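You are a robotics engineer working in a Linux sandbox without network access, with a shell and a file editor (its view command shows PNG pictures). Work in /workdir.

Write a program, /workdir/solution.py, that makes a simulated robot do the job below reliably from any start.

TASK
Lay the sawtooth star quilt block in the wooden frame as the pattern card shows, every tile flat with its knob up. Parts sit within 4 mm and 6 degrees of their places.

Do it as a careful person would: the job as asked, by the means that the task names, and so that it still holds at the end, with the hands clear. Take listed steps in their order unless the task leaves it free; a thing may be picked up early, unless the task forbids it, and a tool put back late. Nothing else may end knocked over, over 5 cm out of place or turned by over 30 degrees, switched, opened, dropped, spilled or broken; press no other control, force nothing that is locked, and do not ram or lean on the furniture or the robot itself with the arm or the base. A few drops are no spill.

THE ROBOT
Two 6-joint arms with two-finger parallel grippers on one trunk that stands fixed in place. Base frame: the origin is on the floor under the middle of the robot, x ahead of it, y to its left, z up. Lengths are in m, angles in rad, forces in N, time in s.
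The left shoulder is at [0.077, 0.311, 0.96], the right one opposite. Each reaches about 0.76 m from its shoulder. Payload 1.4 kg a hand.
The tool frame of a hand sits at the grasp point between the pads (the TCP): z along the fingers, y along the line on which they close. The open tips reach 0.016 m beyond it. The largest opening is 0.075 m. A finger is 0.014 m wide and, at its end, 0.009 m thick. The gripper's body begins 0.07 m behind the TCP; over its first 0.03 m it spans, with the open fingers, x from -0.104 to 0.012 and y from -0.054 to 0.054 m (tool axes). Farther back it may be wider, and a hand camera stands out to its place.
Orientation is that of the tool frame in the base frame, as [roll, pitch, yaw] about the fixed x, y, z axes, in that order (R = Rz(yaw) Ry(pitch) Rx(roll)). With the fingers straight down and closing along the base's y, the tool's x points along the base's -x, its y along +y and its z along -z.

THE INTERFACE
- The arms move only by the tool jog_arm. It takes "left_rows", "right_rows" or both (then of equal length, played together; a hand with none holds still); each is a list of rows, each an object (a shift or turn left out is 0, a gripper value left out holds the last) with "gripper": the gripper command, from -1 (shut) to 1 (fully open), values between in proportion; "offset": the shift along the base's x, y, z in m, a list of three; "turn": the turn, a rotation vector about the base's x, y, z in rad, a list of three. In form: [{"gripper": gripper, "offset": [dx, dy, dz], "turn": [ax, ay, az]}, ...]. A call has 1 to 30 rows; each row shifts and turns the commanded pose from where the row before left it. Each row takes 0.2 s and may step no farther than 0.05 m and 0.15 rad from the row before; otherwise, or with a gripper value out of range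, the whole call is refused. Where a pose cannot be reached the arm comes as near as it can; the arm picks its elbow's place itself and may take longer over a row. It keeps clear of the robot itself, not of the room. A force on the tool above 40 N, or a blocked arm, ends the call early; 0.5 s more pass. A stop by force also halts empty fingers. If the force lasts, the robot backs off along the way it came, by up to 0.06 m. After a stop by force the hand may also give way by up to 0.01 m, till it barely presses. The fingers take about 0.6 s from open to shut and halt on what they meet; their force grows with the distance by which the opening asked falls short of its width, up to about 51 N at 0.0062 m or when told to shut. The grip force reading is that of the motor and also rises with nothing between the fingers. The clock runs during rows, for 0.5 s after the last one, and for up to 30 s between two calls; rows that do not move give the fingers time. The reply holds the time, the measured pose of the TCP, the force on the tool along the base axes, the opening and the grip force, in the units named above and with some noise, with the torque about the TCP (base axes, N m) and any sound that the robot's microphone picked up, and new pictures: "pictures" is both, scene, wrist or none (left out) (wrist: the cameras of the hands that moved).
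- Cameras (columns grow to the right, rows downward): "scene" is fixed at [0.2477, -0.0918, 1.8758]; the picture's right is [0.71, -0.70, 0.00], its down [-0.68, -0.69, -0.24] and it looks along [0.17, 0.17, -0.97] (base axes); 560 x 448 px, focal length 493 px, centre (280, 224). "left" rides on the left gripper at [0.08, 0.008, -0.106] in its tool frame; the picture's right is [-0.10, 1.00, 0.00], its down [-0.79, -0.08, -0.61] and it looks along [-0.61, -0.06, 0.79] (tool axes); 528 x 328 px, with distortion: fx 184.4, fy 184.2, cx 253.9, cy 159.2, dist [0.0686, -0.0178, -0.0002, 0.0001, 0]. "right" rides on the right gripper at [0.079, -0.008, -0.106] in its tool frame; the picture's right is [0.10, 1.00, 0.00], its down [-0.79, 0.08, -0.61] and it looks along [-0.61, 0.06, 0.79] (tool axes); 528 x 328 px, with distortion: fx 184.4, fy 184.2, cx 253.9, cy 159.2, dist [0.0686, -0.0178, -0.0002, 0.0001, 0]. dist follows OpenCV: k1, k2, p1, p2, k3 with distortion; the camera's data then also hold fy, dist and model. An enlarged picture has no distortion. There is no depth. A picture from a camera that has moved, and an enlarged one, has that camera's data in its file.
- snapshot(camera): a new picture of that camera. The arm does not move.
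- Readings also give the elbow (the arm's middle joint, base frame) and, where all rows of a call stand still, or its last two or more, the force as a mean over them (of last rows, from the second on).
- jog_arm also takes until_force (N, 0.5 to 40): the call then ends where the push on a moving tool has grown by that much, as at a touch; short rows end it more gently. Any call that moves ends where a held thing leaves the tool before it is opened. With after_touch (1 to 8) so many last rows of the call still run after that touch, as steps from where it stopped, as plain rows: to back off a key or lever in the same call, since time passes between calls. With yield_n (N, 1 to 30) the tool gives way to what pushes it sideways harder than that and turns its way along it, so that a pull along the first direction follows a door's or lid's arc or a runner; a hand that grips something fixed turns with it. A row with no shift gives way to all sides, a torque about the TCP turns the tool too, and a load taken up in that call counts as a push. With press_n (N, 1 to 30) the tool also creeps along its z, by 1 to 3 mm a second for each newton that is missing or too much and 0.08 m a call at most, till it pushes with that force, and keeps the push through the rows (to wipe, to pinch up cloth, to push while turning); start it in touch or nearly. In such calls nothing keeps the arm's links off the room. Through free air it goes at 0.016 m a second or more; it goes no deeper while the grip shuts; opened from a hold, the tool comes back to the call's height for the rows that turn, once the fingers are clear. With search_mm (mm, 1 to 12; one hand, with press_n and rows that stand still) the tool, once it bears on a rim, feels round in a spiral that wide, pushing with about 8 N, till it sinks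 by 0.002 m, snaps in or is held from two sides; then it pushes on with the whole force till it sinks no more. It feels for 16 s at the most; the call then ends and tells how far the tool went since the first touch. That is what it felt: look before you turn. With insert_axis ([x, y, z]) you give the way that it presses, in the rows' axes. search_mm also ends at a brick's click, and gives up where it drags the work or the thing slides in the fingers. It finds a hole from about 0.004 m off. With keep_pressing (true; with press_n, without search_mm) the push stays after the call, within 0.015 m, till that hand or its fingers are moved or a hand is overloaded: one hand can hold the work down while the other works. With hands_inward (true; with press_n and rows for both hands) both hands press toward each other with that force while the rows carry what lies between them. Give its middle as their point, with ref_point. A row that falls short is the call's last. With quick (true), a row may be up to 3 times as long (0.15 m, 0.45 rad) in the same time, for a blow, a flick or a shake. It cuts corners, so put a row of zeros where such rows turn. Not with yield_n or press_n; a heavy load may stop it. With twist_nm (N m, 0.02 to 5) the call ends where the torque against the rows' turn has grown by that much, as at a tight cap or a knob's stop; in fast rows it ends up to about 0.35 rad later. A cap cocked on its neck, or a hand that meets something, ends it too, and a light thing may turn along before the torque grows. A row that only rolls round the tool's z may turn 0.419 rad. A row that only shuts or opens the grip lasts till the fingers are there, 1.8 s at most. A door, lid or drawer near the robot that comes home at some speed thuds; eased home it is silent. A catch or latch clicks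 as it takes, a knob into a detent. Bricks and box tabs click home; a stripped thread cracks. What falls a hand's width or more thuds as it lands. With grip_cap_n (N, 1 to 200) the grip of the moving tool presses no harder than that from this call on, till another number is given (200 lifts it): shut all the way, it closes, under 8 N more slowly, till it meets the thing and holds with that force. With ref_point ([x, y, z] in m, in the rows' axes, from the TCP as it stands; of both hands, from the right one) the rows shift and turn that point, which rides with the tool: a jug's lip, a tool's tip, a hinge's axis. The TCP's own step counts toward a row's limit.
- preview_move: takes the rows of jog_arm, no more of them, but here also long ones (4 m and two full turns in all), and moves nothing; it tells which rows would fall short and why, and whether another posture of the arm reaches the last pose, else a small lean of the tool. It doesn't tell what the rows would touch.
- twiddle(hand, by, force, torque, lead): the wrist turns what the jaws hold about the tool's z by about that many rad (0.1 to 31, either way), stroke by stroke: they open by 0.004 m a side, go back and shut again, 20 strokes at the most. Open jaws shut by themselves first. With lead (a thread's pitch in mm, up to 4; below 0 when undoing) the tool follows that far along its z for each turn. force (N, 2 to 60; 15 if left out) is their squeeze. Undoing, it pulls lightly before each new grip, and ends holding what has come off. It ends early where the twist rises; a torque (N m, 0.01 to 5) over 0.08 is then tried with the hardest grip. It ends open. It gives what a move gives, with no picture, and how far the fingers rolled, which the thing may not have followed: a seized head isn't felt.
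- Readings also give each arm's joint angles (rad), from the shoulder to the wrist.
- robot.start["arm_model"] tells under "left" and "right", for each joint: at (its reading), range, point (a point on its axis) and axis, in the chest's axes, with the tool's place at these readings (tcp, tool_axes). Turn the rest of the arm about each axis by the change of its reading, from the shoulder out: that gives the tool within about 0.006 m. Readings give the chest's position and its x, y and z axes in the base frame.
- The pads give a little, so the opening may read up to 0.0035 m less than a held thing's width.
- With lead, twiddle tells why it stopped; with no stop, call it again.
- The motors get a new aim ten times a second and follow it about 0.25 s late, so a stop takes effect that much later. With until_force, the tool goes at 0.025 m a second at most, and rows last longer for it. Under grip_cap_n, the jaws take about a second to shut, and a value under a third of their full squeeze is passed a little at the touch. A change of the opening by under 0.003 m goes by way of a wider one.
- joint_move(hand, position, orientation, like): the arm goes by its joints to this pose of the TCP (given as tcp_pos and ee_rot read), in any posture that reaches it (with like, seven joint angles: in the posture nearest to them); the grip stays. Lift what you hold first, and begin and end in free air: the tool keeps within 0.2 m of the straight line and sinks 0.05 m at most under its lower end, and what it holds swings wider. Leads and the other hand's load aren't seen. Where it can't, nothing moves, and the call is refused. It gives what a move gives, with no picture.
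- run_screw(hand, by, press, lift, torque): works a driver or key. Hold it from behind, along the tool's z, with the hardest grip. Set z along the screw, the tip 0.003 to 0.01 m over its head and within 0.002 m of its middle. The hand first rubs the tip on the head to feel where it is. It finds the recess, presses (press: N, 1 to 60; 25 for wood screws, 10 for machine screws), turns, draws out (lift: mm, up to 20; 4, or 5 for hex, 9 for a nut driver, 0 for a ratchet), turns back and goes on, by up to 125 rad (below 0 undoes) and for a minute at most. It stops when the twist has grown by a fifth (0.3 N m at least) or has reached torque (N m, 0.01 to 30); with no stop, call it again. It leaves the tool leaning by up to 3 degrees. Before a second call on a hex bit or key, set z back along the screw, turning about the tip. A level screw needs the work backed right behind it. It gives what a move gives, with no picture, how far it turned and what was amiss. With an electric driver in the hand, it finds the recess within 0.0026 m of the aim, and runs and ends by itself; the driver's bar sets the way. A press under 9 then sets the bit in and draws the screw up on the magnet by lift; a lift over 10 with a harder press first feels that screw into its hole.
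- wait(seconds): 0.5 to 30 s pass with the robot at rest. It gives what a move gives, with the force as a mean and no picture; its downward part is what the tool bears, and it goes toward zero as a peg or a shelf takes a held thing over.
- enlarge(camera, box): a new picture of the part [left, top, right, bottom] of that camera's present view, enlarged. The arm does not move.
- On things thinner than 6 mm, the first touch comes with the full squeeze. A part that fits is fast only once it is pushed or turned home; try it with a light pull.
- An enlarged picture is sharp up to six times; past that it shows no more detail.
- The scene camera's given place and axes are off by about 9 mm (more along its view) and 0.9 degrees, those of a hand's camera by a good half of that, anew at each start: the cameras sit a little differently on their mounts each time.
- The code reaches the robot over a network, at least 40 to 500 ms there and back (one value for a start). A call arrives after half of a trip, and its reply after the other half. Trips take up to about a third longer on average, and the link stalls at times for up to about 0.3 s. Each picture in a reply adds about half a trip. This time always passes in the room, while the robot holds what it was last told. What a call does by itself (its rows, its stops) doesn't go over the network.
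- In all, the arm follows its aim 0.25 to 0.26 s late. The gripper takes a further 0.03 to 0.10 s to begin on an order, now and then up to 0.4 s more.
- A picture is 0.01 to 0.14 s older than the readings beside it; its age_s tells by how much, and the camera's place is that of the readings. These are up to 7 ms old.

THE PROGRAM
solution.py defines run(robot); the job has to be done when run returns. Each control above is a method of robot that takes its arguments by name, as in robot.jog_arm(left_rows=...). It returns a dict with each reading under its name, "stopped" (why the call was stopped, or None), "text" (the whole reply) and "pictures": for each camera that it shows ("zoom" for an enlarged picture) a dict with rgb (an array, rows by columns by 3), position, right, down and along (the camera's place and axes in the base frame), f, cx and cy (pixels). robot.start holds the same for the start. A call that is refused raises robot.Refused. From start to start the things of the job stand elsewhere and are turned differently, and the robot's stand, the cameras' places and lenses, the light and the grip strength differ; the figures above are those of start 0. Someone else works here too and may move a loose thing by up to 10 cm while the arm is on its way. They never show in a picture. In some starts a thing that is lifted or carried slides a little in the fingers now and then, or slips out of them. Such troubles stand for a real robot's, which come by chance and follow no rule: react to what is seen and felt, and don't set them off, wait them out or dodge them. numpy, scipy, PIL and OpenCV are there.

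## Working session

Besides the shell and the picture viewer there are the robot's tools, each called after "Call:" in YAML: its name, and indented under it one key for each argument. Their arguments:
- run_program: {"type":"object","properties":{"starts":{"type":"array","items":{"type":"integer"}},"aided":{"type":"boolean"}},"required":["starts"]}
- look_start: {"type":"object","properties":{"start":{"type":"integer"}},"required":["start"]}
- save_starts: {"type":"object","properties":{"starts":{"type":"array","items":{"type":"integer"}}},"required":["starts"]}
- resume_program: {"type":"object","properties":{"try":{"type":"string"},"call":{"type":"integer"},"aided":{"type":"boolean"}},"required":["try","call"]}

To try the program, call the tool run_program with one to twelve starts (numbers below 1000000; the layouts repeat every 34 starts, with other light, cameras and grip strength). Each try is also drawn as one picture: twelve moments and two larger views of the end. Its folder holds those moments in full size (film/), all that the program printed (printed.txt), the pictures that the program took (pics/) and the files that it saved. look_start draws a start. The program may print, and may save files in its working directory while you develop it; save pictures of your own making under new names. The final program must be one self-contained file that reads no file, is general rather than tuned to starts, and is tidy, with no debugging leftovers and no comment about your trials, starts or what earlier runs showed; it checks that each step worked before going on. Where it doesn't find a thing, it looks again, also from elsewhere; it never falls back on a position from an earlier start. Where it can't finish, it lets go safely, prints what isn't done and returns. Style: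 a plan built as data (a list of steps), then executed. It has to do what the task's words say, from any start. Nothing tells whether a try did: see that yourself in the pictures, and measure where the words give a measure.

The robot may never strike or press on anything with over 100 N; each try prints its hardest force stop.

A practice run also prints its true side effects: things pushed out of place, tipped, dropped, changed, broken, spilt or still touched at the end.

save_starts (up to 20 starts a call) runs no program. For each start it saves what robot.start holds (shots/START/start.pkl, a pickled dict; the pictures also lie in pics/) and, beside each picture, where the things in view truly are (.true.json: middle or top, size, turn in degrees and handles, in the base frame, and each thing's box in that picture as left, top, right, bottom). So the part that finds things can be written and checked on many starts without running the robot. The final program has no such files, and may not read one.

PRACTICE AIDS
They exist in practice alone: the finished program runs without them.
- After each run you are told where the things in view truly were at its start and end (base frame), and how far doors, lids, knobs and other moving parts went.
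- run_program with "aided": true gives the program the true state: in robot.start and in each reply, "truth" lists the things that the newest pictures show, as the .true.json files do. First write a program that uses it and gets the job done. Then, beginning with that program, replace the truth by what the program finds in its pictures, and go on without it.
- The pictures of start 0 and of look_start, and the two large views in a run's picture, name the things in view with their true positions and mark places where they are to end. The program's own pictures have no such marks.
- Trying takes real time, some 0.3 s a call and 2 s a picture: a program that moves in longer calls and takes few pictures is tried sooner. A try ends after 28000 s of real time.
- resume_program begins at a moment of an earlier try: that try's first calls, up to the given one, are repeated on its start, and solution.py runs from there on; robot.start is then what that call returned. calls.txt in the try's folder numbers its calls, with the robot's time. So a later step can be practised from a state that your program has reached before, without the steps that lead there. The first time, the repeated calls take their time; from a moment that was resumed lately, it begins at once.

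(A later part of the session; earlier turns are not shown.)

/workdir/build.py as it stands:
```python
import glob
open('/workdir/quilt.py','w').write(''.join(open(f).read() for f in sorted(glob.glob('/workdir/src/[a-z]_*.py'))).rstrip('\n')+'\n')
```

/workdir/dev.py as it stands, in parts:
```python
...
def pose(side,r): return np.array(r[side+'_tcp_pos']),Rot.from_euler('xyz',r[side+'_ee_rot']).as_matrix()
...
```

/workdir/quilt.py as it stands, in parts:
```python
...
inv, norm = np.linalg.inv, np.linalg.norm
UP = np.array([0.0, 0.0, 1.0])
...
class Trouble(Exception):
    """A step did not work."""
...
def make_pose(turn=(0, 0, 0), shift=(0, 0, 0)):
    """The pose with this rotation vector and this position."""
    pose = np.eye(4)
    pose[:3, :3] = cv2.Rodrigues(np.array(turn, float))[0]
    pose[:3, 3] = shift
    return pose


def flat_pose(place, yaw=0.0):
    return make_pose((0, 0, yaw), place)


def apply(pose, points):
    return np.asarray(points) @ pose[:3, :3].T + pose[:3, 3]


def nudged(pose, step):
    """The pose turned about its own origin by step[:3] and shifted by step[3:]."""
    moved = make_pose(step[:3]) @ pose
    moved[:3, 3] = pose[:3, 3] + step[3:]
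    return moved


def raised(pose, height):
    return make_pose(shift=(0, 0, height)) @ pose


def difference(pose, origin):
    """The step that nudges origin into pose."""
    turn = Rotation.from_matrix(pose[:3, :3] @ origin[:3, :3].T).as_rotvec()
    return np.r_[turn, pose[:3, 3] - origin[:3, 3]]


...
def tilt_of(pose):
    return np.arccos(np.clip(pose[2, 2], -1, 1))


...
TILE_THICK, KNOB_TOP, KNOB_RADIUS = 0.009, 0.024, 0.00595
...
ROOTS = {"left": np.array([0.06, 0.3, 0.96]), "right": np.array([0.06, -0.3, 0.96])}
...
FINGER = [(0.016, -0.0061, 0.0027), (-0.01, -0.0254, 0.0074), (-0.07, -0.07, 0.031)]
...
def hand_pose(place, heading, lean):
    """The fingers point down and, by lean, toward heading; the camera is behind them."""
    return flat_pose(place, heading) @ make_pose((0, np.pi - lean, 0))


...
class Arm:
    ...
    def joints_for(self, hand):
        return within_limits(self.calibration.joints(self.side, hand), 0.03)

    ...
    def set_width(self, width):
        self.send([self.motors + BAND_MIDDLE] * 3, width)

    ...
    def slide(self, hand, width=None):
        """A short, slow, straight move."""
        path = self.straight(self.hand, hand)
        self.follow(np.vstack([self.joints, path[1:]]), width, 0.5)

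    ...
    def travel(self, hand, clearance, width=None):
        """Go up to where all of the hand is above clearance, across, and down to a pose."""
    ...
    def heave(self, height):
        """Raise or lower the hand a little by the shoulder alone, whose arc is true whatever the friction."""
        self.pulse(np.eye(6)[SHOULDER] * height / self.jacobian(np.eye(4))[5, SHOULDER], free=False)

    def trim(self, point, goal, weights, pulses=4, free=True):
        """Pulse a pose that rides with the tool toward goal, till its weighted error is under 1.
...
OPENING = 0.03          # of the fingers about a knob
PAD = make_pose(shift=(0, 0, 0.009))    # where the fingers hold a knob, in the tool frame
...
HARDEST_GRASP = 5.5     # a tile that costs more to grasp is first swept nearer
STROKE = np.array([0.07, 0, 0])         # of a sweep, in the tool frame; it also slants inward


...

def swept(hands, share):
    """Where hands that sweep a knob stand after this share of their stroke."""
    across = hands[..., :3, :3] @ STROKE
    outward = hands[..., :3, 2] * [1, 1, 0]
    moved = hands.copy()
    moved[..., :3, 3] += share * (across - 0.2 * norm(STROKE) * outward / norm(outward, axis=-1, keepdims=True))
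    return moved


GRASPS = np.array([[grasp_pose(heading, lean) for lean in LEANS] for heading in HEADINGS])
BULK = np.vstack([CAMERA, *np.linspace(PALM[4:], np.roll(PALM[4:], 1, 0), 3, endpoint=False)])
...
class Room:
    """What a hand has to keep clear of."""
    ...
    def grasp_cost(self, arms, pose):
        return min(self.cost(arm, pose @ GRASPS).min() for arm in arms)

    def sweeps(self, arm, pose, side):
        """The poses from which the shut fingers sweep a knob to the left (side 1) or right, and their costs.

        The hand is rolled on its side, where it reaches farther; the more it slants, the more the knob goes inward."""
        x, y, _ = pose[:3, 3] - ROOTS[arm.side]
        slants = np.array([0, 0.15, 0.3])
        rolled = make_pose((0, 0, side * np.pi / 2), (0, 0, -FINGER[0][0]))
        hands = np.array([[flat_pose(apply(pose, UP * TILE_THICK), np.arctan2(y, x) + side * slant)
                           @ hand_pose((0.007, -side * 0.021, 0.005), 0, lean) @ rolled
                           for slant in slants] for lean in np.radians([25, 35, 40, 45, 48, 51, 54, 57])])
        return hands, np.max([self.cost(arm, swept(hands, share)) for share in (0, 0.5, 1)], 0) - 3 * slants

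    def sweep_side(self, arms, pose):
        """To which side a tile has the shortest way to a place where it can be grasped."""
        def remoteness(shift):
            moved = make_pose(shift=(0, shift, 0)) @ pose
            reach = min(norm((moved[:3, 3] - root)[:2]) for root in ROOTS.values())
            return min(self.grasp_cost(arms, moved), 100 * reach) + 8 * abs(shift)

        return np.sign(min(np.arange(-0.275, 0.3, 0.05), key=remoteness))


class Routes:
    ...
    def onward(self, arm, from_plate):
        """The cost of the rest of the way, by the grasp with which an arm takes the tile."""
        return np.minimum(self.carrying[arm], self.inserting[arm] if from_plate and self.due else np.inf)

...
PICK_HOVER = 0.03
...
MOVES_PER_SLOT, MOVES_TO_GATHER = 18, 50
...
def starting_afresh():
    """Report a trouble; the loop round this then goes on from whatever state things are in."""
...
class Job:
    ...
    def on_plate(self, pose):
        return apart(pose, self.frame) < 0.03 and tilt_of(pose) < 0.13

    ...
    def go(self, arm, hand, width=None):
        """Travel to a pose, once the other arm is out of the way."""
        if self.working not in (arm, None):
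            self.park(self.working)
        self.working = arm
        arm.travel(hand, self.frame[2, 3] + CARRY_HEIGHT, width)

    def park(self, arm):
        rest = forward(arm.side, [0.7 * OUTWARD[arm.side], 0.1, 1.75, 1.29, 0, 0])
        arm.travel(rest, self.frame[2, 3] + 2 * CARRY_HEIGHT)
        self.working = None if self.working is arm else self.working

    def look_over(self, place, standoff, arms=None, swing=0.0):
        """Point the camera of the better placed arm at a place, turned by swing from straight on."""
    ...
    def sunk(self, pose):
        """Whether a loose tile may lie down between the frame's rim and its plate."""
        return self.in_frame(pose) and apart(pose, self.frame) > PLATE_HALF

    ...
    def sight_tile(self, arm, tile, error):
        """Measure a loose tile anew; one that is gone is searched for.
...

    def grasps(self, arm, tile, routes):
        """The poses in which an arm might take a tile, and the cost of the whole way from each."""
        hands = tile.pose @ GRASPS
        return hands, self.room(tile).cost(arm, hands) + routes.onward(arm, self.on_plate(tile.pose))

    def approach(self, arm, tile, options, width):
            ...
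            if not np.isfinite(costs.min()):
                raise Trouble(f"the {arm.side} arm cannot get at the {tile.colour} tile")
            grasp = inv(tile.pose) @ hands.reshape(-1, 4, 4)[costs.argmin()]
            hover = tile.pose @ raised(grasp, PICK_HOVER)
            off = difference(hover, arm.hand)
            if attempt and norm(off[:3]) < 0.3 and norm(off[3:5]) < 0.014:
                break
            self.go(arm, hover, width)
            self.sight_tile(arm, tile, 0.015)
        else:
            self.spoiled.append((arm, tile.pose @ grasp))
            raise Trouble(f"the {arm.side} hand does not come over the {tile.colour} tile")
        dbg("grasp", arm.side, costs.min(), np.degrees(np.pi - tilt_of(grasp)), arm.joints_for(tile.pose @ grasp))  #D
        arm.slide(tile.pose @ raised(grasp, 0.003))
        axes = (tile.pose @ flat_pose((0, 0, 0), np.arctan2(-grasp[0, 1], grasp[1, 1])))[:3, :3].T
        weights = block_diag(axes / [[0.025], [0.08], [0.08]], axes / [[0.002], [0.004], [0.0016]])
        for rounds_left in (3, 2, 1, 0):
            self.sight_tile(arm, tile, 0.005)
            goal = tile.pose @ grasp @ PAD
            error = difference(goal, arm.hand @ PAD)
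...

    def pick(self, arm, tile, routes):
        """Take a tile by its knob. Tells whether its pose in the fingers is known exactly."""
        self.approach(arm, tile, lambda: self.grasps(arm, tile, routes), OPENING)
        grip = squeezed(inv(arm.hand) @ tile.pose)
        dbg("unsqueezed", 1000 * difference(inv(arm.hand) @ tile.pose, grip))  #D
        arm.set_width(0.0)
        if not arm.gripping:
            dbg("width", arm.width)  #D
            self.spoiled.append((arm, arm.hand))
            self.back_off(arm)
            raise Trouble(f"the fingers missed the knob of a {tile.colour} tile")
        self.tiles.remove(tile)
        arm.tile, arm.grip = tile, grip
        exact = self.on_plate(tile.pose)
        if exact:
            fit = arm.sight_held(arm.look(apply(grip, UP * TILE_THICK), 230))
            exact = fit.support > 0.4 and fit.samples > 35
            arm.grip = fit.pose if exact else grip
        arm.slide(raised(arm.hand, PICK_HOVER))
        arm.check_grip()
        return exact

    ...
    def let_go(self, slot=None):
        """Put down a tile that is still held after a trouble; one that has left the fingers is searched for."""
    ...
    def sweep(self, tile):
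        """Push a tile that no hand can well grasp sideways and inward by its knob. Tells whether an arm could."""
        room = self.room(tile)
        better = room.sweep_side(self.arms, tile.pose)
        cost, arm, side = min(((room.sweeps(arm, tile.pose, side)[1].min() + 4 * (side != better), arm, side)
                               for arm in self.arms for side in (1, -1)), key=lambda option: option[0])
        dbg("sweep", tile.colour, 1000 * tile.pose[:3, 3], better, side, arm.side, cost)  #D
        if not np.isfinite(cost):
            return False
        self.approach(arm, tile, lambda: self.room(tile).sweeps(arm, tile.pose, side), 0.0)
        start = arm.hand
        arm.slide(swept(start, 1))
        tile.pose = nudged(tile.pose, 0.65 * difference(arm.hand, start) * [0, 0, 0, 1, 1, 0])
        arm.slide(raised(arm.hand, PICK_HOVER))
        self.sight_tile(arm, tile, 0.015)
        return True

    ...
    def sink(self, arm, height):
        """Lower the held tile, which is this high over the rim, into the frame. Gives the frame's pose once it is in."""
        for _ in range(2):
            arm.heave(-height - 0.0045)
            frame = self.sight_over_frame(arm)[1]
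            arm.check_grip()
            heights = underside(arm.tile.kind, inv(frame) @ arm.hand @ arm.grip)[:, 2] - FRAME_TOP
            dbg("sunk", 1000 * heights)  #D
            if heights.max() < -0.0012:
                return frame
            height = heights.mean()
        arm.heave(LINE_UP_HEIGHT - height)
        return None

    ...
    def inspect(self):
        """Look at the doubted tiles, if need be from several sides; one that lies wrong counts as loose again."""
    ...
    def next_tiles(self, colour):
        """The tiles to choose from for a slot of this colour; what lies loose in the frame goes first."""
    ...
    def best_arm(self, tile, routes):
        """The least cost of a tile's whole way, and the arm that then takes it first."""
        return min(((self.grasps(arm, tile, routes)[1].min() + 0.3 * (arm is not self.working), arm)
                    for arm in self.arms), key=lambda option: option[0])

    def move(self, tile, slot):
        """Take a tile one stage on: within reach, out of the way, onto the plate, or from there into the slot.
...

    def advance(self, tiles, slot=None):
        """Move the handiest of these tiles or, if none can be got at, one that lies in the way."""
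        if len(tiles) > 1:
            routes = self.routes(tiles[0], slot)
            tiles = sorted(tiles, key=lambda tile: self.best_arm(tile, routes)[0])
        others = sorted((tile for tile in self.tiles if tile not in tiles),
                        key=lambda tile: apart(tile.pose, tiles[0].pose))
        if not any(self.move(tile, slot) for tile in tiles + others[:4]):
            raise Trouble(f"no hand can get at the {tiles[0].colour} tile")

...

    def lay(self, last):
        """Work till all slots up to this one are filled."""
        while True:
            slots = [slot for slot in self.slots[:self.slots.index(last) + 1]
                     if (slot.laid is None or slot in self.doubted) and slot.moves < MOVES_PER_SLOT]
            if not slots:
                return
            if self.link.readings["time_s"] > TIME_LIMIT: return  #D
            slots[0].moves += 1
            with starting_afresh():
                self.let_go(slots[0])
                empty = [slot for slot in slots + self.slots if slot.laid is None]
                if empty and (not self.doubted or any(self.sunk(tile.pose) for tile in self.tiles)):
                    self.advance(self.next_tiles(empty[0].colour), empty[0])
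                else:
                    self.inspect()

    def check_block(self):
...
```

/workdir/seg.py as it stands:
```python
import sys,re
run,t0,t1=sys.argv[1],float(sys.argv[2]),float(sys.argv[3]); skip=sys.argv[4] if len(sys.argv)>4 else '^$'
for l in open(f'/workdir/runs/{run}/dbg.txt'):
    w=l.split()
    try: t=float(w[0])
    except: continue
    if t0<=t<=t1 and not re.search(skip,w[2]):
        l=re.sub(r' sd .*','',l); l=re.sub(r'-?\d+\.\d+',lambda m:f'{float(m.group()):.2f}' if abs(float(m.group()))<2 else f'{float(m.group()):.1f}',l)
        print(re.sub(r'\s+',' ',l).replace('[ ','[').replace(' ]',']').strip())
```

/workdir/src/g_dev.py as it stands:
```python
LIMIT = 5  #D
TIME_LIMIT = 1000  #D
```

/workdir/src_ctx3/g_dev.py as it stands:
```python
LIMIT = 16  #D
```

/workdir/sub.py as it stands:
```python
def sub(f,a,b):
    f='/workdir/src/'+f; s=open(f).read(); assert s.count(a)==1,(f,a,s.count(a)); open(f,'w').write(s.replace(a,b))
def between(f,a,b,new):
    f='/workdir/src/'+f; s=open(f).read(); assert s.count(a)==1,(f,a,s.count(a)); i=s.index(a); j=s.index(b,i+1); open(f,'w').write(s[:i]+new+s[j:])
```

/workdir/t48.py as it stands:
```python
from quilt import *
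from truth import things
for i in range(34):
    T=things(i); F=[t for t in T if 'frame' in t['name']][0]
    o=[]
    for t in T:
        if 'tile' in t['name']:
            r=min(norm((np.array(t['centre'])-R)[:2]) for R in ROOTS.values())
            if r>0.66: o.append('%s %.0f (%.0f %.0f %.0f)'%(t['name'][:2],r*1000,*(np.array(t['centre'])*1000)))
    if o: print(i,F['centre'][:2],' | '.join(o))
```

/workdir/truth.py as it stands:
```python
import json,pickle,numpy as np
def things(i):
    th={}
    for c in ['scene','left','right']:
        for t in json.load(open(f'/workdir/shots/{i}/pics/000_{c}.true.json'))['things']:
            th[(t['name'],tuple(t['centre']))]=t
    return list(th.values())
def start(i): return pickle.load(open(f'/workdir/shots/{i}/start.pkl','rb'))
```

```bash
cd /workdir; ls runs | tail -12; python3 seg.py 017_start47 130 260 'frame|spot' | cut -c1-170 | head -70; OMP_NUM_THREADS=1 python3 t48.py
```

```text
015_start7
016_start13
016_start23
016_start26
016_start31
017_start11
017_start16
017_start3
017_start47
017_start5
017_start60
018_start16
131.0 v38 tile yellow 0.81 108 [-8.6 -7.0 -3.1 -1.07 -0.68 1.43]
131.0 v38 pick error 1.35 [-0.23 0.89 -0.35] [0.88 2.6 -1.75]
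134.8 v39 tile yellow 0.79 118 [11.7 6.1 50.7 10.4 14.1 1.06]
134.8 v39 sweep yellow [789.6 255.5 744.2] 1.00 1 left 4.4
139.3 v40 tile yellow 0.77 121 [-7.4 27.8 7.1 -8.7 4.5 -14.3]
139.3 v40 TROUBLE the left arm cannot get at the yellow tile
139.3 v40 sweep yellow [781.0 260.1 729.9] 1.00 1 left inf
139.3 v40 choose None None inf left yellow [781.0 260.1 729.9]
139.3 v40 sweep blue [726.2 -24.3 743.0] -1.00 -1 right 5.7
156.1 v41 tile blue 0.69 137 [1.18 -21.6 -21.4 7.9 -6.5 4.1]
158.3 v42 tile blue 0.72 159 [2.3 -1.87 5.6 -1.19 4.4 0.50]
158.3 v42 grasp right 5.1 63.4 [0.52 1.55 0.48 0.18 -0.09 -1.46]
160.3 v43 tile blue 0.72 144 [-2. -0.75 -3.4 -0.40 -1.49 -0.34]
160.3 v43 pick error 5.1 [6.4 7.0 -0.92] [-0.62 1.57 -8.1]
164.8 v44 tile blue 0.82 145 [6.6 -184.2 16.0 3.4 0.73 -2.9]
164.8 v44 pick error 7.8 [-166.1 108.2 21.9] [-0.13 0.33 -6.2]
169.1 v45 tile blue 0.83 138 [0.13 1.64 -3.3 1.25 -3.4 0.77]
169.1 v45 pick error 7.3 [-87.4 118.8 47.9] [-0.28 7.6 -9.4]
173.7 v46 tile blue 0.83 150 [3.6 0.53 -0.79 -0.03 -0.31 -0.05]
173.7 v46 pick error 9.9 [-25. 111.8 99.5] [-0.19 9.9 -15.0]
177.5 v47 tile blue 0.88 136 [-3.8 -3.7 60.0 8.6 -12.4 0.80]
177.5 v47 sweep yellow [781.0 260.1 729.9] 1.00 1 left inf
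177.5 v47 choose None None inf left yellow [781.0 260.1 729.9]
177.5 v47 sweep blue [750.5 -88.5 745.9] -1.00 -1 right 4.4
180.4 v48 tile blue 0.87 160 [-0.52 6.8 0.03 -0.54 -0.85 -2.6]
180.4 v48 grasp right 5.3 50.8 [0.43 1.56 0.44 0.26 -0.09 -1.46]
182.2 v49 tile blue 0.82 145 [0.86 -2.0 2.4 -0.93 1.66 -0.01]
182.2 v49 pick error 5.3 [10.5 6.4 9.2] [2.5 3.5 -8.1]
187.0 v50 tile blue 0.86 138 [-2.8 -4.5 -5.2 5.2 -3.3 1.84]
187.0 v50 pick error 5.7 [7.0 8.4 5.1] [-5.6 0.40 -7.9]
191.4 v51 tile blue 0.82 138 [1.19 -0.30 8.9 3.2 5.2 0.02]
191.4 v51 pick error 2.8 [22.3 3.7 19.4] [4.3 -2.6 -2.2]
196.2 v52 tile blue 0.85 140 [-0.14 -1.26 -2.2 1.04 -0.84 0.20]
196.2 v52 pick error 1.67 [9.2 9.8 -16.1] [-1.09 -2.8 -2.2]
199.9 v53 tile blue 0.83 146 [1.76 -0.82 -189.4 11.4 -9.2 0.06]
199.9 v53 sweep yellow [781.0 260.1 729.9] 1.00 1 left inf
199.9 v53 choose None None inf left yellow [781.0 260.1 729.9]
199.9 v53 sweep blue [777.3 -138.1 745.5] -1.00 1 left inf
199.9 v53 choose None None inf left blue [777.3 -138.1 745.5]
199.9 v53 sweep blue [766.3 -298.2 740.3] -1.00 -1 right 5.7
205.4 v54 tile blue 0.93 131 [-9.7 2.1 5.2 -0.67 4.5 2.3]
205.4 v54 grasp right 5.2 44.8 [0.14 1.54 0.40 0.42 -0.08 -1.45]
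207.2 v55 tile blue 0.87 150 [4. -6.8 -5.8 2.0 -3.0 -0.06]
207.2 v55 pick error 1.65 [9.2 -3.8 -5.3] [-2.6 1.40 -1.42]
212.0 v56 tile blue 0.87 146 [0.24 -3.9 1.77 0.94 0.20 2.0]
212.0 v56 pick error 1.04 [6.8 -13.2 11.2] [0.48 0.82 -1.48]
215.8 v57 tile blue 0.86 169 [-0.72 -0.16 28.4 8.6 -15.9 0.46]
215.8 v57 sweep yellow [781.0 260.1 729.9] 1.00 1 left inf
215.8 v57 choose None None inf left yellow [781.0 260.1 729.9]
215.8 v57 sweep blue [777.3 -138.1 745.5] -1.00 1 left inf
215.8 v57 choose None None inf left blue [777.3 -138.1 745.5]
215.8 v57 sweep blue [768.8 -357.1 745.0] 1.00 1 right 2.3
228.7 v58 tile blue 0.83 163 [-9.2 2.8 -5.2 0.44 0.32 -2.8]
228.7 v58 grasp right 2.5 53.3 [-0.17 1.41 0.79 0. 0.09 1.55]
230.5 v59 tile blue 0.77 166 [1.81 1.28 -0.99 -0.22 0.26 0.12]
230.5 v59 pick error 3.7 [-1.62 -1.80 0.66] [0.52 -2.5 -5.8]
234.8 v60 tile blue 0.81 167 [-0.90 -0.80 1.74 0.48 -0.19 0.67]
234.8 v60 pick error 1.37 [-0.64 4.4 1.16] [0.26 -0.45 -2.2]
238.6 v61 tile blue 0.81 146 [-2.6 -5.1 13.1 8.8 15.2 1.34]
238.6 v61 sweep yellow [781.0 260.1 729.9] 1.00 1 left inf
238.6 v61 choose None None inf left yellow [781.0 260.1 729.9]
238.6 v61 sweep blue [777.3 -138.1 745.5] -1.00 1 left inf
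238.6 v61 choose None None inf left blue [777.3 -138.1 745.5]
238.6 v61 sweep blue [775.3 -297.3 744.4] -1.00 -1 right 6.0
251.7 v62 tile blue 0.87 169 [8.0 7.2 9.0 -2.3 -1. -1.09]
251.7 v62 TROUBLE the right arm cannot get at the blue tile
251.7 v62 sweep yellow [781.0 260.1 729.9] 1.00 1 left inf
251.7 v62 choose None None inf left yellow [781.0 260.1 729.9]
251.7 v62 sweep blue [777.3 -138.1 745.5] -1.00 1 left inf
251.7 v62 choose None None inf left blue [777.3 -138.1 745.5]
1 [0.47, -0.14] la 675 (683 -39 755)
4 [0.42, -0.04] sm 670 (669 -20 752)
9 [0.47, 0.01] la 674 (730 374 752)
13 [0.52, -0.09] la 719 (720 -14 756) | la 706 (766 -283 752) | sm 700 (742 141 752)
14 [0.418, -0.091] sm 666 (657 -4 755)
18 [0.47, -0.04] la 694 (693 -15 752) | sm 680 (740 310 752)
21 [0.47, -0.04] la 677 (678 23 754)
23 [0.52, -0.09] sq 665 (695 -101 760) | sm 693 (747 -211 752) | sm 708 (754 162 752)
24 [0.47, -0.14] sm 688 (711 77 752)
25 [0.47, -0.04] la 674 (729 218 752)
26 [0.52, -0.09] sq 715 (774 -264 752) | la 719 (735 51 752) | sm 714 (751 -120 752) | sm 690 (739 -425 752)
29 [0.47, -0.04] la 714 (771 239 752) | sm 664 (670 -38 758)
30 [0.47, -0.09] sm 663 (688 88 752)
31 [0.52, -0.19] sq 698 (757 -333 752) | sm 701 (750 -421 752) | sm 703 (754 -186 752)
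```

```bash
cd /workdir; for s in 13 23 26 31; do echo == $s; grep -v -E " (frame|spot|fingers|take|missing|card|tile) " runs/016_start$s/dbg.txt | cut -c1-190 | tail -14; done; ls runs/016_start13
```

```text
== 13
 235.2 v54 MOVED -16.547 -0.634
 235.2 v54 DRAG side 0.000 blue [ 749.27 -298.9   742.24] r 0.689 cost 2.244 0 48.000
 242.7 v57 start off [ -5.34 -19.43 -11.36   2.31  -0.18  -4.67] [ 0.14  1.31  0.9   0.12 -0.08 -1.46]
 245.7 v57 end off [ 1.8  20.53 -6.85 -5.42 -2.71 -4.46] [ 4.2  0.4 -0.6]
 248.1 v59 MOVED -9.430 -25.980
 248.1 v59 DRAG side -0.003 red [ 697.65 -127.24  746.7 ] r 0.661 cost 0.984 0 40.000
 256.7 v62 start off [  6.36 -13.19  -5.63   1.8    1.84  -0.44] [ 0.4   1.24  0.9   0.32 -0.08 -1.45]
 259.7 v62 end off [ -0.56   7.96 -14.68  -2.68  -5.59  -0.33] [ 2.2  1.9 -0.1]
 262.1 v64 MOVED -2.289 -18.902
 262.1 v64 DRAG press 0.012 red [ 703.77 -147.54  750.62] r 0.662 cost 1.354 0 40.000
 276.5 v67 start off [ -6.76  -0.79   0.7   -2.81   0.3  -22.13] [ 0.36  1.24  0.9   0.31 -0.07 -1.45]
 278.9 v67 down off [  0.22  50.61   3.99 -11.32  -0.51 -21.62]
 281.7 v68 end off [-10.41  32.09   0.92  -7.76  -3.91  -7.54] [ 3.2  1.2 -0.9]
 284.2 v70 MOVED 0.291 -3.957
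== 23
 239.8 v61 MOVED -0.707 2.989
 239.8 v61 DRAG side 0.000 green [ 685.04 -105.51  747.73] r 0.655 cost 0.898 0.150 45.000
 248.6 v64 start off [ 6.65 -2.95 -0.8   2.01  0.62 -4.65] [ 0.47  1.21  1.01  0.11 -0.24 -1.33]
 251.5 v64 end off [ -2.37  19.99 -12.2   -3.42  -4.87  -5.16] [3.3 2.9 0.5]
 253.8 v66 MOVED -5.446 -24.635
 253.8 v66 DRAG side -0.003 green [ 663.44 -289.78  742.93] r 0.604 cost 0.117 0.300 35.000
 265.5 v69 start off [ 9.42 -4.18 -4.2   1.61 -1.44 -1.21] [ 0.2   1.15  1.01  0.36 -0.29 -1.16]
 268.3 v69 end off [ -1.65  13.32 -10.25  -3.59  -3.77  -1.81] [ 2.6  1.4 -0.6]
 270.6 v71 MOVED -11.981 -28.529
 270.6 v71 DRAG press 0.012 green [ 652.29 -321.55  747.67] r 0.593 cost 0.899 0.150 35.000
 287.0 v74 start off [ -5.22 -10.44   5.83   1.45 -29.2  -16.8 ] [-0.11  0.98  1.36  0.16  0.12  1.41]
 289.6 v74 down off [-10.86  26.19 -16.01  -6.5   -2.85 -14.47]
 291.9 v75 end off [  4.7   64.11 -10.61 -15.38  -0.   -16.75] [3.5 0.2 2.4]
 294.2 v77 MOVED 1.709 -26.476
== 26
 144.1 v41 MOVED -4.194 -0.183
 144.1 v41 DRAG side 0.000 yellow [ 757.25 -167.49  750.79] r 0.710 cost 3.927 0 48.000
 150.5 v44 start off [-2.98 -5.54 -4.43  1.38  1.14 -4.88] [ 0.34  1.41  0.68  0.22 -0.07 -1.5 ]
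 153.0 v44 end off [-1.3  17.67 -2.27 -5.18 -3.33 -3.45] [ 4.   1.3 -1.5]
 155.1 v46 MOVED -10.463 -27.191
 155.1 v46 DRAG side -0.003 yellow [ 724.06 -448.02  741.27] r 0.680 cost 1.430 0 45.000
 171.3 v49 start off [ 11.24 -14.66   7.42   0.39   3.19  -1.99] [-0.29  1.32  0.82  0.23  0.08  1.48]
 173.8 v49 end off [-0.67 -3.33 -0.35 -0.29 -1.49  4.84] [ 4.2 -1.2 -1.6]
 175.8 v51 MOVED -2.938 21.932
 175.8 v51 DRAG press 0.012 yellow [ 733.27 -423.17  748.38] r 0.684 cost 1.779 0.150 45.000
 183.8 v54 start off [  4.26 -20.94  15.72   1.33   3.74 -16.94] [-0.28  1.29  0.87  0.24  0.2   1.36]
 185.7 v54 down off [  5.59  29.1   -2.87  -6.77   2.26 -13.73]
 187.9 v55 end off [ 16.29  62.78  -1.72 -12.55   1.65 -13.95] [ 5.7  0.2 -1.6]
 189.9 v57 MOVED 4.343 -0.374
== 31
 186.8 v47 start off [  4.08  72.49  -7.85 -16.15   3.12 -43.67] [-0.1   1.44  0.39  0.6   0.07  1.47]
 189.4 v47 down off [ -6.7   61.46   9.71 -13.75   3.2   -9.93]
 192.2 v48 end off [-0.03 17.62 -7.51 -2.8  -1.1  -3.24] [ 5.1  0.1 -0.3]
 194.4 v50 MOVED -5.725 1.246
 194.4 v50 DRAG press 0.005 red [ 735.74 -182.39  737.77] r 0.686 cost 2.288 0 40.000
 216.7 v55 DRAG side -0.003 red [704.34 -85.36 745.84] r 0.679 cost 1.522 0 45.000
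 229.8 v58 start off [ 4.45  4.88 -3.33  2.31  2.11 -2.17] [ 0.44  1.29  0.87  0.17 -0.07 -1.5 ]
 232.5 v58 end off [ 2.98 -3.43 -5.43  1.75 -2.82  4.46] [ 2.6  2.  -0.1]
 234.6 v60 MOVED 5.261 -12.760
 234.6 v60 DRAG press 0.012 red [716.04 -94.46 743.07] r 0.687 cost 2.065 0 40.000
 244.7 v63 start off [  7.74  -0.65   0.37  -6.3   22.8  -15.48] [ 0.37  1.3   0.82  0.3  -0.03 -1.54]
 248.3 v63 down off [ -3.02  35.18  13.36  -7.09   0.68 -15.06]
 250.5 v64 end off [-18.29  55.63   6.76 -10.75  -2.52 -16.22] [4.1 0.1 0.6]
 252.7 v66 MOVED -4.337 17.197
calls.txt
dbg.txt
film.png
log.pkl
printed.txt
solution.py
```

```bash
cd /workdir; grep -n "def drag" -A48 runs/016_start13/solution.py | cut -c1-170; for s in 13 23 26 31; do grep -E "DRAG side|MOVED|start off" runs/016_start$s/dbg.txt | awk '/DRAG side/{s=1; l=$0; next} s&&/start off/{o=$0; next} s&&/MOVED/{print l; print "    ", o, $4,$5; s=0}' | sed -E 's/ +/ /g' | cut -c1-150; done
```

```text
 151.1 v37 DRAG side -0.003 yellow [757.86 138.83 739.83] r 0.716 cost 3.006 0 54.000
 178.3 v40 start off [ 6.53 5.63 12.96 2.05 -0.47 -4.12] [-0.32 1.49 0.61 0.14 0.09 1.48] -12.146 21.923
 235.2 v54 DRAG side 0.000 blue [ 749.27 -298.9 742.24] r 0.689 cost 2.244 0 48.000
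 242.7 v57 start off [ -5.34 -19.43 -11.36 2.31 -0.18 -4.67] [ 0.14 1.31 0.9 0.12 -0.08 -1.46] -9.430 -25.980
 248.1 v59 DRAG side -0.003 red [ 697.65 -127.24 746.7 ] r 0.661 cost 0.984 0 40.000
 256.7 v62 start off [ 6.36 -13.19 -5.63 1.8 1.84 -0.44] [ 0.4 1.24 0.9 0.32 -0.08 -1.45] -2.289 -18.902
 154.6 v39 DRAG side 0.000 yellow [732.35 155.72 738.04] r 0.688 cost 1.548 0 48.000
 168.6 v42 start off [ 8.98 -6.63 11.29 6.42 16.39 -5.93] [-0.31 1.33 0.85 0.11 0.05 1.44] -12.815 26.810
 175.9 v44 DRAG side -0.003 yellow [ 734.9 -202.52 735.88] r 0.682 cost 1.731 0.150 48.000
 196.7 v47 start off [-16.46 -10.21 -20.47 1.1 0.88 -1.45] [ 0.3 1.35 0.79 0.13 -0.21 -1.35] -9.357 -29.920
 239.8 v61 DRAG side 0.000 green [ 685.04 -105.51 747.73] r 0.655 cost 0.898 0.150 45.000
 248.6 v64 start off [ 6.65 -2.95 -0.8 2.01 0.62 -4.65] [ 0.47 1.21 1.01 0.11 -0.24 -1.33] -5.446 -24.635
 253.8 v66 DRAG side -0.003 green [ 663.44 -289.78 742.93] r 0.604 cost 0.117 0.300 35.000
 265.5 v69 start off [ 9.42 -4.18 -4.2 1.61 -1.44 -1.21] [ 0.2 1.15 1.01 0.36 -0.29 -1.16] -11.981 -28.529
 113.8 v35 DRAG side -0.003 green [ 782.24 -296.93 746.53] r 0.722 cost inf 0 35.000
 138.1 v38 start off [ 1.46 -0.35 -2.41 0.38 -5.61 -8.69] [ 0.34 1.39 0.69 0.28 -0.05 -1.51] -4.194 -0.183
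 144.1 v41 DRAG side 0.000 yellow [ 757.25 -167.49 750.79] r 0.710 cost 3.927 0 48.000
 150.5 v44 start off [-2.98 -5.54 -4.43 1.38 1.14 -4.88] [ 0.34 1.41 0.68 0.22 -0.07 -1.5 ] -10.463 -27.191
 155.1 v46 DRAG side -0.003 yellow [ 724.06 -448.02 741.27] r 0.680 cost 1.430 0 45.000
 171.3 v49 start off [ 11.24 -14.66 7.42 0.39 3.19 -1.99] [-0.29 1.32 0.82 0.23 0.08 1.48] -2.938 21.932
 137.1 v34 DRAG side 0.000 yellow [ 743.19 -413.82 741.07] r 0.693 cost 3.381 0 45.000
 148.6 v37 start off [-0.73 1.67 10.31 0.8 0.34 -1.72] [-0.27 1.38 0.72 0.22 0.07 1.49] -14.580 32.430
 153.5 v39 DRAG side -0.003 green [ 750.76 -336.88 737.05] r 0.692 cost 5.386 0.300 57.000
 167.1 v42 start off [ -0.85 44.62 -10.02 -3.1 -0.19 -9.35] [-0.23 1.47 0.68 -0.03 0.41 1.29] -12.416 31.905
 216.7 v55 DRAG side -0.003 red [704.34 -85.36 745.84] r 0.679 cost 1.522 0 45.000
 229.8 v58 start off [ 4.45 4.88 -3.33 2.31 2.11 -2.17] [ 0.44 1.29 0.87 0.17 -0.07 -1.5 ] 5.261 -12.760
```

```bash
cd /workdir; for s in 5 3 11 16; do echo == $s; grep -E "sunk|STOP|TROUBLE" runs/017_start$s/dbg.txt | sed -E 's/ +/ /g' | cut -c1-420; done
```

```text
== 5
 187.3 v51 sunk [-0.43 -0.6 -0.47 -0.31]
 189.5 v52 sunk [-0.42 -0.61 -0.49 -0.31]
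 200.6 v55 sunk [-5.29 -5.3 -5.06 -5.05]
 252.0 v68 sunk [-3.59 -3.96 -3.78 -3.41]
 313.3 v81 sunk [-1.95 -2.53 -1.61 -1.02]
 315.5 v82 sunk [-1.87 -2.52 -1.53 -0.88]
 319.9 v84 sunk [ 0. -0.48 0.29 0.77]
 322.1 v85 sunk [-2.1 -2.72 -1.78 -1.16]
 333.4 v88 sunk [-1.16 -2.1 -1.48 -0.54]
 335.6 v89 sunk [-3.34 -4.33 -3.72 -2.72]
 418.6 v104 sunk [-3.26 -2.79 -3.25 -3.72]
 482.3 v118 sunk [1.02 0.63 1. ]
 484.2 v119 sunk [-0.24 -0.55 -0.36]
 496.8 v122 sunk [-1. -1.65 -0.61]
 498.8 v123 sunk [-0.99 -1.64 -0.59]
 509.9 v126 sunk [-1.98 -2.31 -1.62]
== 3
 187.7 v43 sunk [-5.77 -4.98 -4.17 -4.97]
 262.4 v59 sunk [-1.39 -2.02 -1.48 -0.85]
 264.6 v60 sunk [-1.94 -2.62 -2.05 -1.37]
 336.4 v75 sunk [-0.87 -1.47 -1.6 -1.01]
 338.6 v76 sunk [-1.58 -2.19 -2.28 -1.66]
 406.1 v90 sunk [-1.21 -1.15 -1.8 -1.86]
 408.4 v91 sunk [-3.93 -4.11 -4.9 -4.72]
 513.8 v113 sunk [-2.25 -2.39 -2.6 ]
== 11
 5.0 v-1 STOP right out of reach ['right hand out of reach, approached as far as the arm can: row 1 (row 1: joint 4 at its end (1 is at the shoulder); short by 0.003 m and 0.0 rad)'] [-0.9 0.04 1.57 1.51 -0.02 -0.88]
 5.0 v-1 TROUBLE the right arm was stopped: out of reach
 151.9 v44 sunk [-1.08 -1.48 -1.54 -1.14]
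 153.9 v45 sunk [-1.15 -1.55 -1.6 -1.21]
 165.4 v48 sunk [-1.63 -1.84 -1.68 -1.47]
 216.7 v62 sunk [-3.13 -2.48 -1.8 -2.44]
 268.9 v76 sunk [-3.08 -3.77 -3.84 -3.14]
 332.3 v93 sunk [-5.02 -5.94 -6.48 -5.56]
 384.1 v108 sunk [-4.45 -4.27 -4.97]
== 16
 149.9 v45 sunk [-4.33 -4.6 -3.45 -3.18]
 209.1 v59 sunk [-1.45 -1.12 -0.51 -0.83]
 211.1 v60 sunk [-2.57 -2.5 -1.73 -1.8 ]
 268.5 v75 sunk [-4. -4. -4.11 -4.11]
 313.0 v86 TROUBLE the green tile has slid in the fingers
 346.4 v96 sunk [-0.45 -1.07 -1.16 -0.55]
 348.5 v97 sunk [-1.65 -2.32 -2.3 -1.64]
 412.4 v111 sunk [-6.62 -5.81 -6.59]
```

```bash
cd /workdir; cp -r src src_ctx7; cat > e8a.py <<'EOF'
from sub import *
sub('e_routes.py', '''STROKE = np.array([0.07, 0, 0])         # of a sweep, in the tool frame; it also slants inward
''', '''STROKE = [(0.012, 0.0), (0.035, 0.012), (0.057, 0.024)]     # of a sweep: so far sideways, so far inward
SLANTS = np.array([0, 0.15, 0.3])       # of the sweeping hand; the more, the more the knob goes inward
''')
between('e_routes.py', 'def swept(hands, share):', 'GRASPS = np.array', '''def sweep_starts(arm, pose, side):
    """The poses from which the shut fingers sweep a tile's knob to the left (side 1) or right.

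    The hand is rolled on its side, where it reaches farther."""
    x, y, _ = pose[:3, 3] - ROOTS[arm.side]
    rolled = make_pose((0, 0, side * np.pi / 2), (0, 0, -FINGER[0][0]))
    return np.array([[flat_pose(apply(pose, UP * TILE_THICK), np.arctan2(y, x) + side * slant)
                      @ hand_pose((0.007, -side * 0.021, 0.005), 0, lean) @ rolled
                      for slant in SLANTS] for lean in np.radians([25, 35, 40, 45, 48, 51, 54, 57])])


def swept(hands, sideways, inward):
    """Where hands that sweep a knob stand at this point of their stroke."""
    outward = hands[..., :3, 2] * [1, 1, 0]
    moved = hands.copy()
    moved[..., :3, 3] += sideways * hands[..., :3, 0] - inward * outward / norm(outward, axis=-1, keepdims=True)
    return moved


''')
between('e_routes.py', '    def sweeps(self, arm, pose, side):', '    def sweep_side(', '''    def sweep_cost(self, arm, starts):
        """The same for sweeps from these poses, with a cost for each tile that they would push along."""
        hands = np.array([swept(starts, *point) for point in [(0, 0), *STROKE]])
        ahead = swept(hands, 0.015, 0)[..., :3, 3]
        pushed = sum((norm(ahead - pose[:3, 3], axis=-1) < 0.04).any(0) for pose in self.tiles)
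        return self.cost(arm, hands).max(0) + 1.5 * pushed - 3 * SLANTS

    def sweeps(self, arms, pose):
        """The least cost of a sweep by each arm to each side."""
        return {(arm, side): self.sweep_cost(arm, sweep_starts(arm, pose, side)).min()
                for arm in arms for side in (1, -1)}

''')
between('f_job.py', '    def grasps(self, arm, tile, routes):', '    def pick(self', '''    def way_cost(self, arm, tile, routes, hands):
        """The cost of a tile's whole way if an arm takes it in each of these poses."""
        return self.room(tile).cost(arm, hands) + routes.onward(arm, self.on_plate(tile.pose))

    def approach(self, arm, tile, poses_at, cost_of, width, tolerances):
        """Bring the hand to the cheapest of the poses that it may take at a tile. Gives that pose.

        The tolerances are level across the fingers, level along their closing, and in height."""
        def chosen(height=0.0):
            return make_pose(shift=tile.pose[:3, 2] * height) @ poses_at(tile.pose)[choice]

        for attempt in range(4):
            hands = poses_at(tile.pose)
            costs = cost_of(hands) + min(attempt, 1) * norm(hands[..., :3, :3] - arm.hand[:3, :3], axis=(-1, -2))
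            if not np.isfinite(costs.min()):
                raise Trouble(f"the {arm.side} arm cannot get at the {tile.colour} tile")
            choice = np.unravel_index(costs.argmin(), costs.shape)
            off = difference(chosen(PICK_HOVER), arm.hand)
            if attempt and norm(off[:3]) < 0.3 and norm(off[3:5]) < 0.014:
                break
            self.go(arm, chosen(PICK_HOVER), width)
            self.sight_tile(arm, tile, 0.015)
        else:
            self.spoiled.append((arm, chosen()))
            raise Trouble(f"the {arm.side} hand does not come over the {tile.colour} tile")
        dbg("grasp", arm.side, costs.min(), np.degrees(np.pi - tilt_of(inv(tile.pose) @ chosen())), arm.joints_for(chosen()))  #D
        arm.slide(chosen(0.003))
        across, along, _ = (inv(tile.pose) @ chosen())[:3, 1]
        axes = (tile.pose @ flat_pose((0, 0, 0), np.arctan2(-across, along)))[:3, :3].T
        weights = block_diag(axes / [[0.025], [0.08], [0.08]], axes / np.array(tolerances)[:, None])
        for rounds_left in (3, 2, 1, 0):
            self.sight_tile(arm, tile, 0.005)
            error = difference(chosen() @ PAD, arm.hand @ PAD)
            dbg("pick error", norm(weights @ error), 1000 * axes @ error[:3], 1000 * axes @ error[3:])  #D
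            if norm(error[3:]) > 0.025:
                raise Trouble(f"the {tile.colour} tile has moved")
            if norm(weights @ error) < 1.4 or not rounds_left:
                return chosen()
            arm.trim(PAD, chosen() @ PAD, weights, 3)

''')
sub('f_job.py', '''        self.approach(arm, tile, lambda: self.grasps(arm, tile, routes), OPENING)
''', '''        self.approach(arm, tile, lambda pose: pose @ GRASPS, lambda hands: self.way_cost(arm, tile, routes, hands),
                      OPENING, (0.002, 0.004, 0.0016))
''')
between('f_job.py', '        cost, arm, side = min(((room.sweeps', '        arm.slide(raised(arm.hand, PICK_HOVER))\n        self.sight_tile(arm, tile, 0.015)', '''        costs = room.sweeps(self.arms, tile.pose)
        arm, side = min(costs, key=lambda way: costs[way] + 4 * (way[1] != better))
        dbg("sweep", tile.colour, 1000 * tile.pose[:3, 3], better, side, arm.side, costs[arm, side])  #D
        if not np.isfinite(costs[arm, side]):
            return False
        start = self.approach(arm, tile, lambda pose: sweep_starts(arm, pose, side),
                              lambda hands: self.room(tile).sweep_cost(arm, hands), 0.0, (0.005, 0.003, 0.0025))
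        before = tile.pose[:3, 3]  #D
        for point in STROKE[0], STROKE[-1]:
            arm.slide(swept(start, *point))
        dbg("stroke off", 1000 * difference(arm.hand, swept(start, *STROKE[-1])))  #D
        tile.pose = nudged(tile.pose, difference(arm.hand, swept(start, *STROKE[0])) * [0, 0, 0, 0.9, 0.9, 0])
''')
sub('f_job.py', '''        self.sight_tile(arm, tile, 0.015)
        return True
''', '''        self.sight_tile(arm, tile, 0.015)
        dbg("SWEPT r", 1000 * norm((before - ROOTS[arm.side])[:2]), 1000 * norm((tile.pose[:3, 3] - ROOTS[arm.side])[:2]), 1000 * (tile.pose[:3, 3] - before))  #D
        return True
''')
sub('f_job.py', '''        for _ in range(2):
            arm.heave(-height - 0.0045)
''', '''        for depth in (0.005, 0.008):
            arm.heave(-height - depth)
''')
sub('f_job.py', '''        return min(((self.grasps(arm, tile, routes)[1].min() + 0.3 * (arm is not self.working), arm)
                    for arm in self.arms), key=lambda option: option[0])
''', '''        return min(((self.way_cost(arm, tile, routes, tile.pose @ GRASPS).min() + 0.3 * (arm is not self.working), arm)
                    for arm in self.arms), key=lambda option: option[0])
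''')
between('f_job.py', '    def advance(self, tiles, slot=None):', '    def lay(self', '''    def in_the_way(self, tile):
        """The loose tiles that hinder a hand at this one, the worst first."""
        def cost(*poses):
            room = Room(self.frame, self.card, poses, [])
            return min(room.grasp_cost(self.arms, tile.pose), *room.sweeps(self.arms, tile.pose).values())

        free, costs = cost(), {other: cost(other.pose) for other in self.tiles if other is not tile}
        return sorted((other for other in costs if costs[other] > free + 0.1), key=costs.get, reverse=True)

    def advance(self, tiles, slot=None):
        """Move the handiest of these tiles; failing that, look at each anew and move what lies in its way.

        Tells whether a hand could get at any."""
        if len(tiles) > 1:
            routes = self.routes(tiles[0], slot)
            tiles = sorted(tiles, key=lambda tile: self.best_arm(tile, routes)[0])
        if any(self.move(tile, slot) for tile in tiles):
            return True
        for tile in tiles:
            arm = self.look_over(tile.pose[:3, 3], 0.08)
            if arm:
                self.sight_tile(arm, tile, 0.015)
            if any(self.move(other, slot) for other in [tile, *self.in_the_way(tile)]):
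                return True
        return False

    def gather(self):
        """Bring in the tiles that lie far out, before knobs in the frame stand in the hand's way."""
        for _ in range(MOVES_TO_GATHER):
            with starting_afresh():
                self.let_go()
                full = Room(self.frame, self.card, [self.frame @ slot.pose for slot in self.slots], [])
                remote = [tile for tile in self.tiles if full.grasp_cost(self.arms, tile.pose) > HARDEST_GRASP - 1]
                if not self.advance(remote):
                    return

''')
sub('f_job.py', '''                if empty and (not self.doubted or any(self.sunk(tile.pose) for tile in self.tiles)):
                    self.advance(self.next_tiles(empty[0].colour), empty[0])
                else:
                    self.inspect()
''', '''                if not empty or self.doubted and not any(self.sunk(tile.pose) for tile in self.tiles):
                    self.inspect()
                elif not self.advance(self.next_tiles(empty[0].colour), empty[0]):
                    slots[0].moves += MOVES_PER_SLOT // 2
                    raise Trouble(f"no hand can get at a tile for a {empty[0].colour} place")
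''')
open('/workdir/src/g_dev.py','w').write('LIMIT = 16  #D\nTIME_LIMIT = 2600  #D\n')
EOF
python3 e8a.py && python3 build.py && cat > exp_hand.txt <<'EOF'


main_run = run
def run(robot):
    import pickle, os
    if not os.getcwd().endswith("_start16"):
        return main_run(robot)
    job = Job(robot); out = []
    for arm in job.arms: job.park(arm)
    arm = job.arms[1]
    for roll, width in ((0, 0.0), (0, 0.075), (np.pi / 2, 0.0), (-np.pi / 2, 0.0)):
        hand = hand_pose((0.58, -0.1, 1.02), 0.35, np.pi / 2 - 0.2) @ make_pose((0, 0, roll))
        arm.travel(hand, 0.85, width); arm.set_width(width)
        p = robot.snapshot(camera="scene")["pictures"]["scene"]
        c = (apply(arm.hand, (-0.03, 0, -0.09)) - p["position"]) @ np.array([p["right"], p["down"], p["along"]]).T
        u = np.clip(c[:2] / c[2] * p["f"] + [p["cx"], p["cy"]], [100, 80], [459, 367])
        z = robot.enlarge(camera="scene", box=[int(u[0] - 100), int(u[1] - 80), int(u[0] + 100), int(u[1] + 80)])["pictures"]["zoom"]
        out.append((z, arm.hand, arm.width))
    pickle.dump(out, open("hand.pkl", "wb"))
EOF
cat quilt.py exp_hand.txt > solution.py; python3 -c "import solution"; cat plan_sim.py
```

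```text
# offline planning check on the true layouts: ideal picks and placements
import quilt as Q, sys, time
from quilt import *
from truth import things,start
Q.dbg=lambda *a:None; Q.print=lambda *a:None
class Rb:
    def __init__(s,i): s.start=start(i)
rng=np.random.default_rng(0)
class Sim(Job):
    def survey(self,l=None): raise Trouble('survey')
    def pick(self,arm,tile,routes):
        hands,costs=self.grasps(arm,tile,routes)
        if not np.isfinite(costs.min()): raise Trouble('cannot get at %s %s'%(tile.colour,tile.pose[:3,3].round(3)))
        hand=hands.reshape(-1,4,4)[costs.argmin()]
        c=self.room(tile).cost(arm,hand[None])[0]
        self.log.append('%s%s%.0f/%.1f'%('P' if self.on_plate(tile.pose) else 'T',arm.side[0],np.degrees(np.pi-tilt_of(hand)),c)); self.worst=max(self.worst,c)
        self.tiles.remove(tile); arm.tile=tile; arm.grip=squeezed(inv(nudged(hand,rng.normal(size=6)*[.015,.015,.03,.001,.001,.001]))@tile.pose); self.working=arm
        return self.on_plate(tile.pose)
    def set_down(self,arm,pose):
        c=self.room().cost(arm,(pose@inv(arm.grip))[None])[0]
        self.log[-1]+='>%s%.1f'%('P' if self.on_plate(pose) else 'T',c); self.worst=max(self.worst,c)
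        arm.tile.pose=nudged(pose,rng.normal(size=6)*[0,0,.03,.002,.002,0]); self.tiles.append(arm.tile); arm.tile=arm.grip=None
    def insert(self,arm,slot,goal):
        c=self.room().slot_cost(arm,(self.frame@goal@inv(arm.grip))[None])[0]
        self.log[-1]+='>S%.1f |'%c; self.worstslot=max(self.worstslot,c)
        slot.laid=make_pose(shift=slot.snug/2)@goal; arm.tile=arm.grip=None
    def sweep(self,tile):
        room=self.room(tile); better=room.sweep_side(self.arms,tile.pose)
        cost,arm,side=min(((room.sweeps(a,tile.pose,sd)[1].min()+4*(sd!=better),a,sd) for a in self.arms for sd in (1,-1)),key=lambda o:o[0])
        hands,costs=room.sweeps(arm,tile.pose,side)
        if not np.isfinite(costs.min()): self.log.append('NO(%.0f %.0f)'%(*tile.pose[:2,3]*1000,)); return False
        h=hands.reshape(-1,4,4)[costs.argmin()]
        was=tile.pose[:3,3].copy()
        tile.pose=nudged(tile.pose,0.55*difference(swept(h,1),h)*[0,0,0,1,1,0])
        lim=self.mat[0]+.18+.022
        if abs(tile.pose[1,3]-self.mat[1])<.35 and was[0]>=lim-1e-6: tile.pose[0,3]=max(tile.pose[0,3],lim)
        self.log.append('W%s%+d%s %.0f/%.1f (%.0f %.0f)'%(arm.side[0],side,'' if side==better else '!',np.degrees(np.pi-tilt_of(h)),costs.min(),*was[:2]*1000))
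        return True
def sim(i):
    job=Sim(Rb(i)); job.log=[]; job.worst=job.worstslot=0; T=things(i); F=[t for t in T if 'frame' in t['name']][0]
    job.calibration.state[48:52]=(*F['centre'][:2],0.748,(np.radians(F['yaw'])+np.pi/4)%(np.pi/2)-np.pi/4)
    for s,c in zip(job.slots,['green']*4+['red']*4+['yellow']*4+['blue']*4): s.colour=c
    for t in T:
        if 'tile' in t['name']:
            c={'sq':'green','sm':'red','la':'blue'}[t['name'][:2]]
            if c=='red' and job.missing('red')<=job.missing('yellow'): c='yellow'
            job.tiles.append(Tile(c,flat_pose((*t['centre'][:2],t['centre'][2]-0.012),np.radians(t['yaw'])))); job.ground.append(t['centre'][:2])
    for c in KIND_OF:
        while job.missing(c)>0:
            sp=job.free_spots(KIND_OF[c]); job.tiles.append(Tile(c,flat_pose(sp[rng.integers(1,len(sp))][0],rng.uniform(0,6))))
    t0=time.time(); job.mat=F['centre']
    job.gather(); job.log.append('G%d'%sum(l[0]!='N' for l in job.log))
    for s in job.slots: job.lay(s)
    print(i,F['centre'][:2],'moves',sum(s.moves for s in job.slots),'left',sum(s.laid is None for s in job.slots),'worst %.1f slot %.1f'%(job.worst,job.worstslot),'%.0fs'%(time.time()-t0)," ".join(list(dict.fromkeys(l for l in job.log if l[0] in "WNG"))[:20]),flush=True)
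    return job
if __name__=='__main__':
    for i in map(int,sys.argv[1:]):
        job=sim(i)
        if len(sys.argv)==2: print(" ".join(job.log)[:1500])
```

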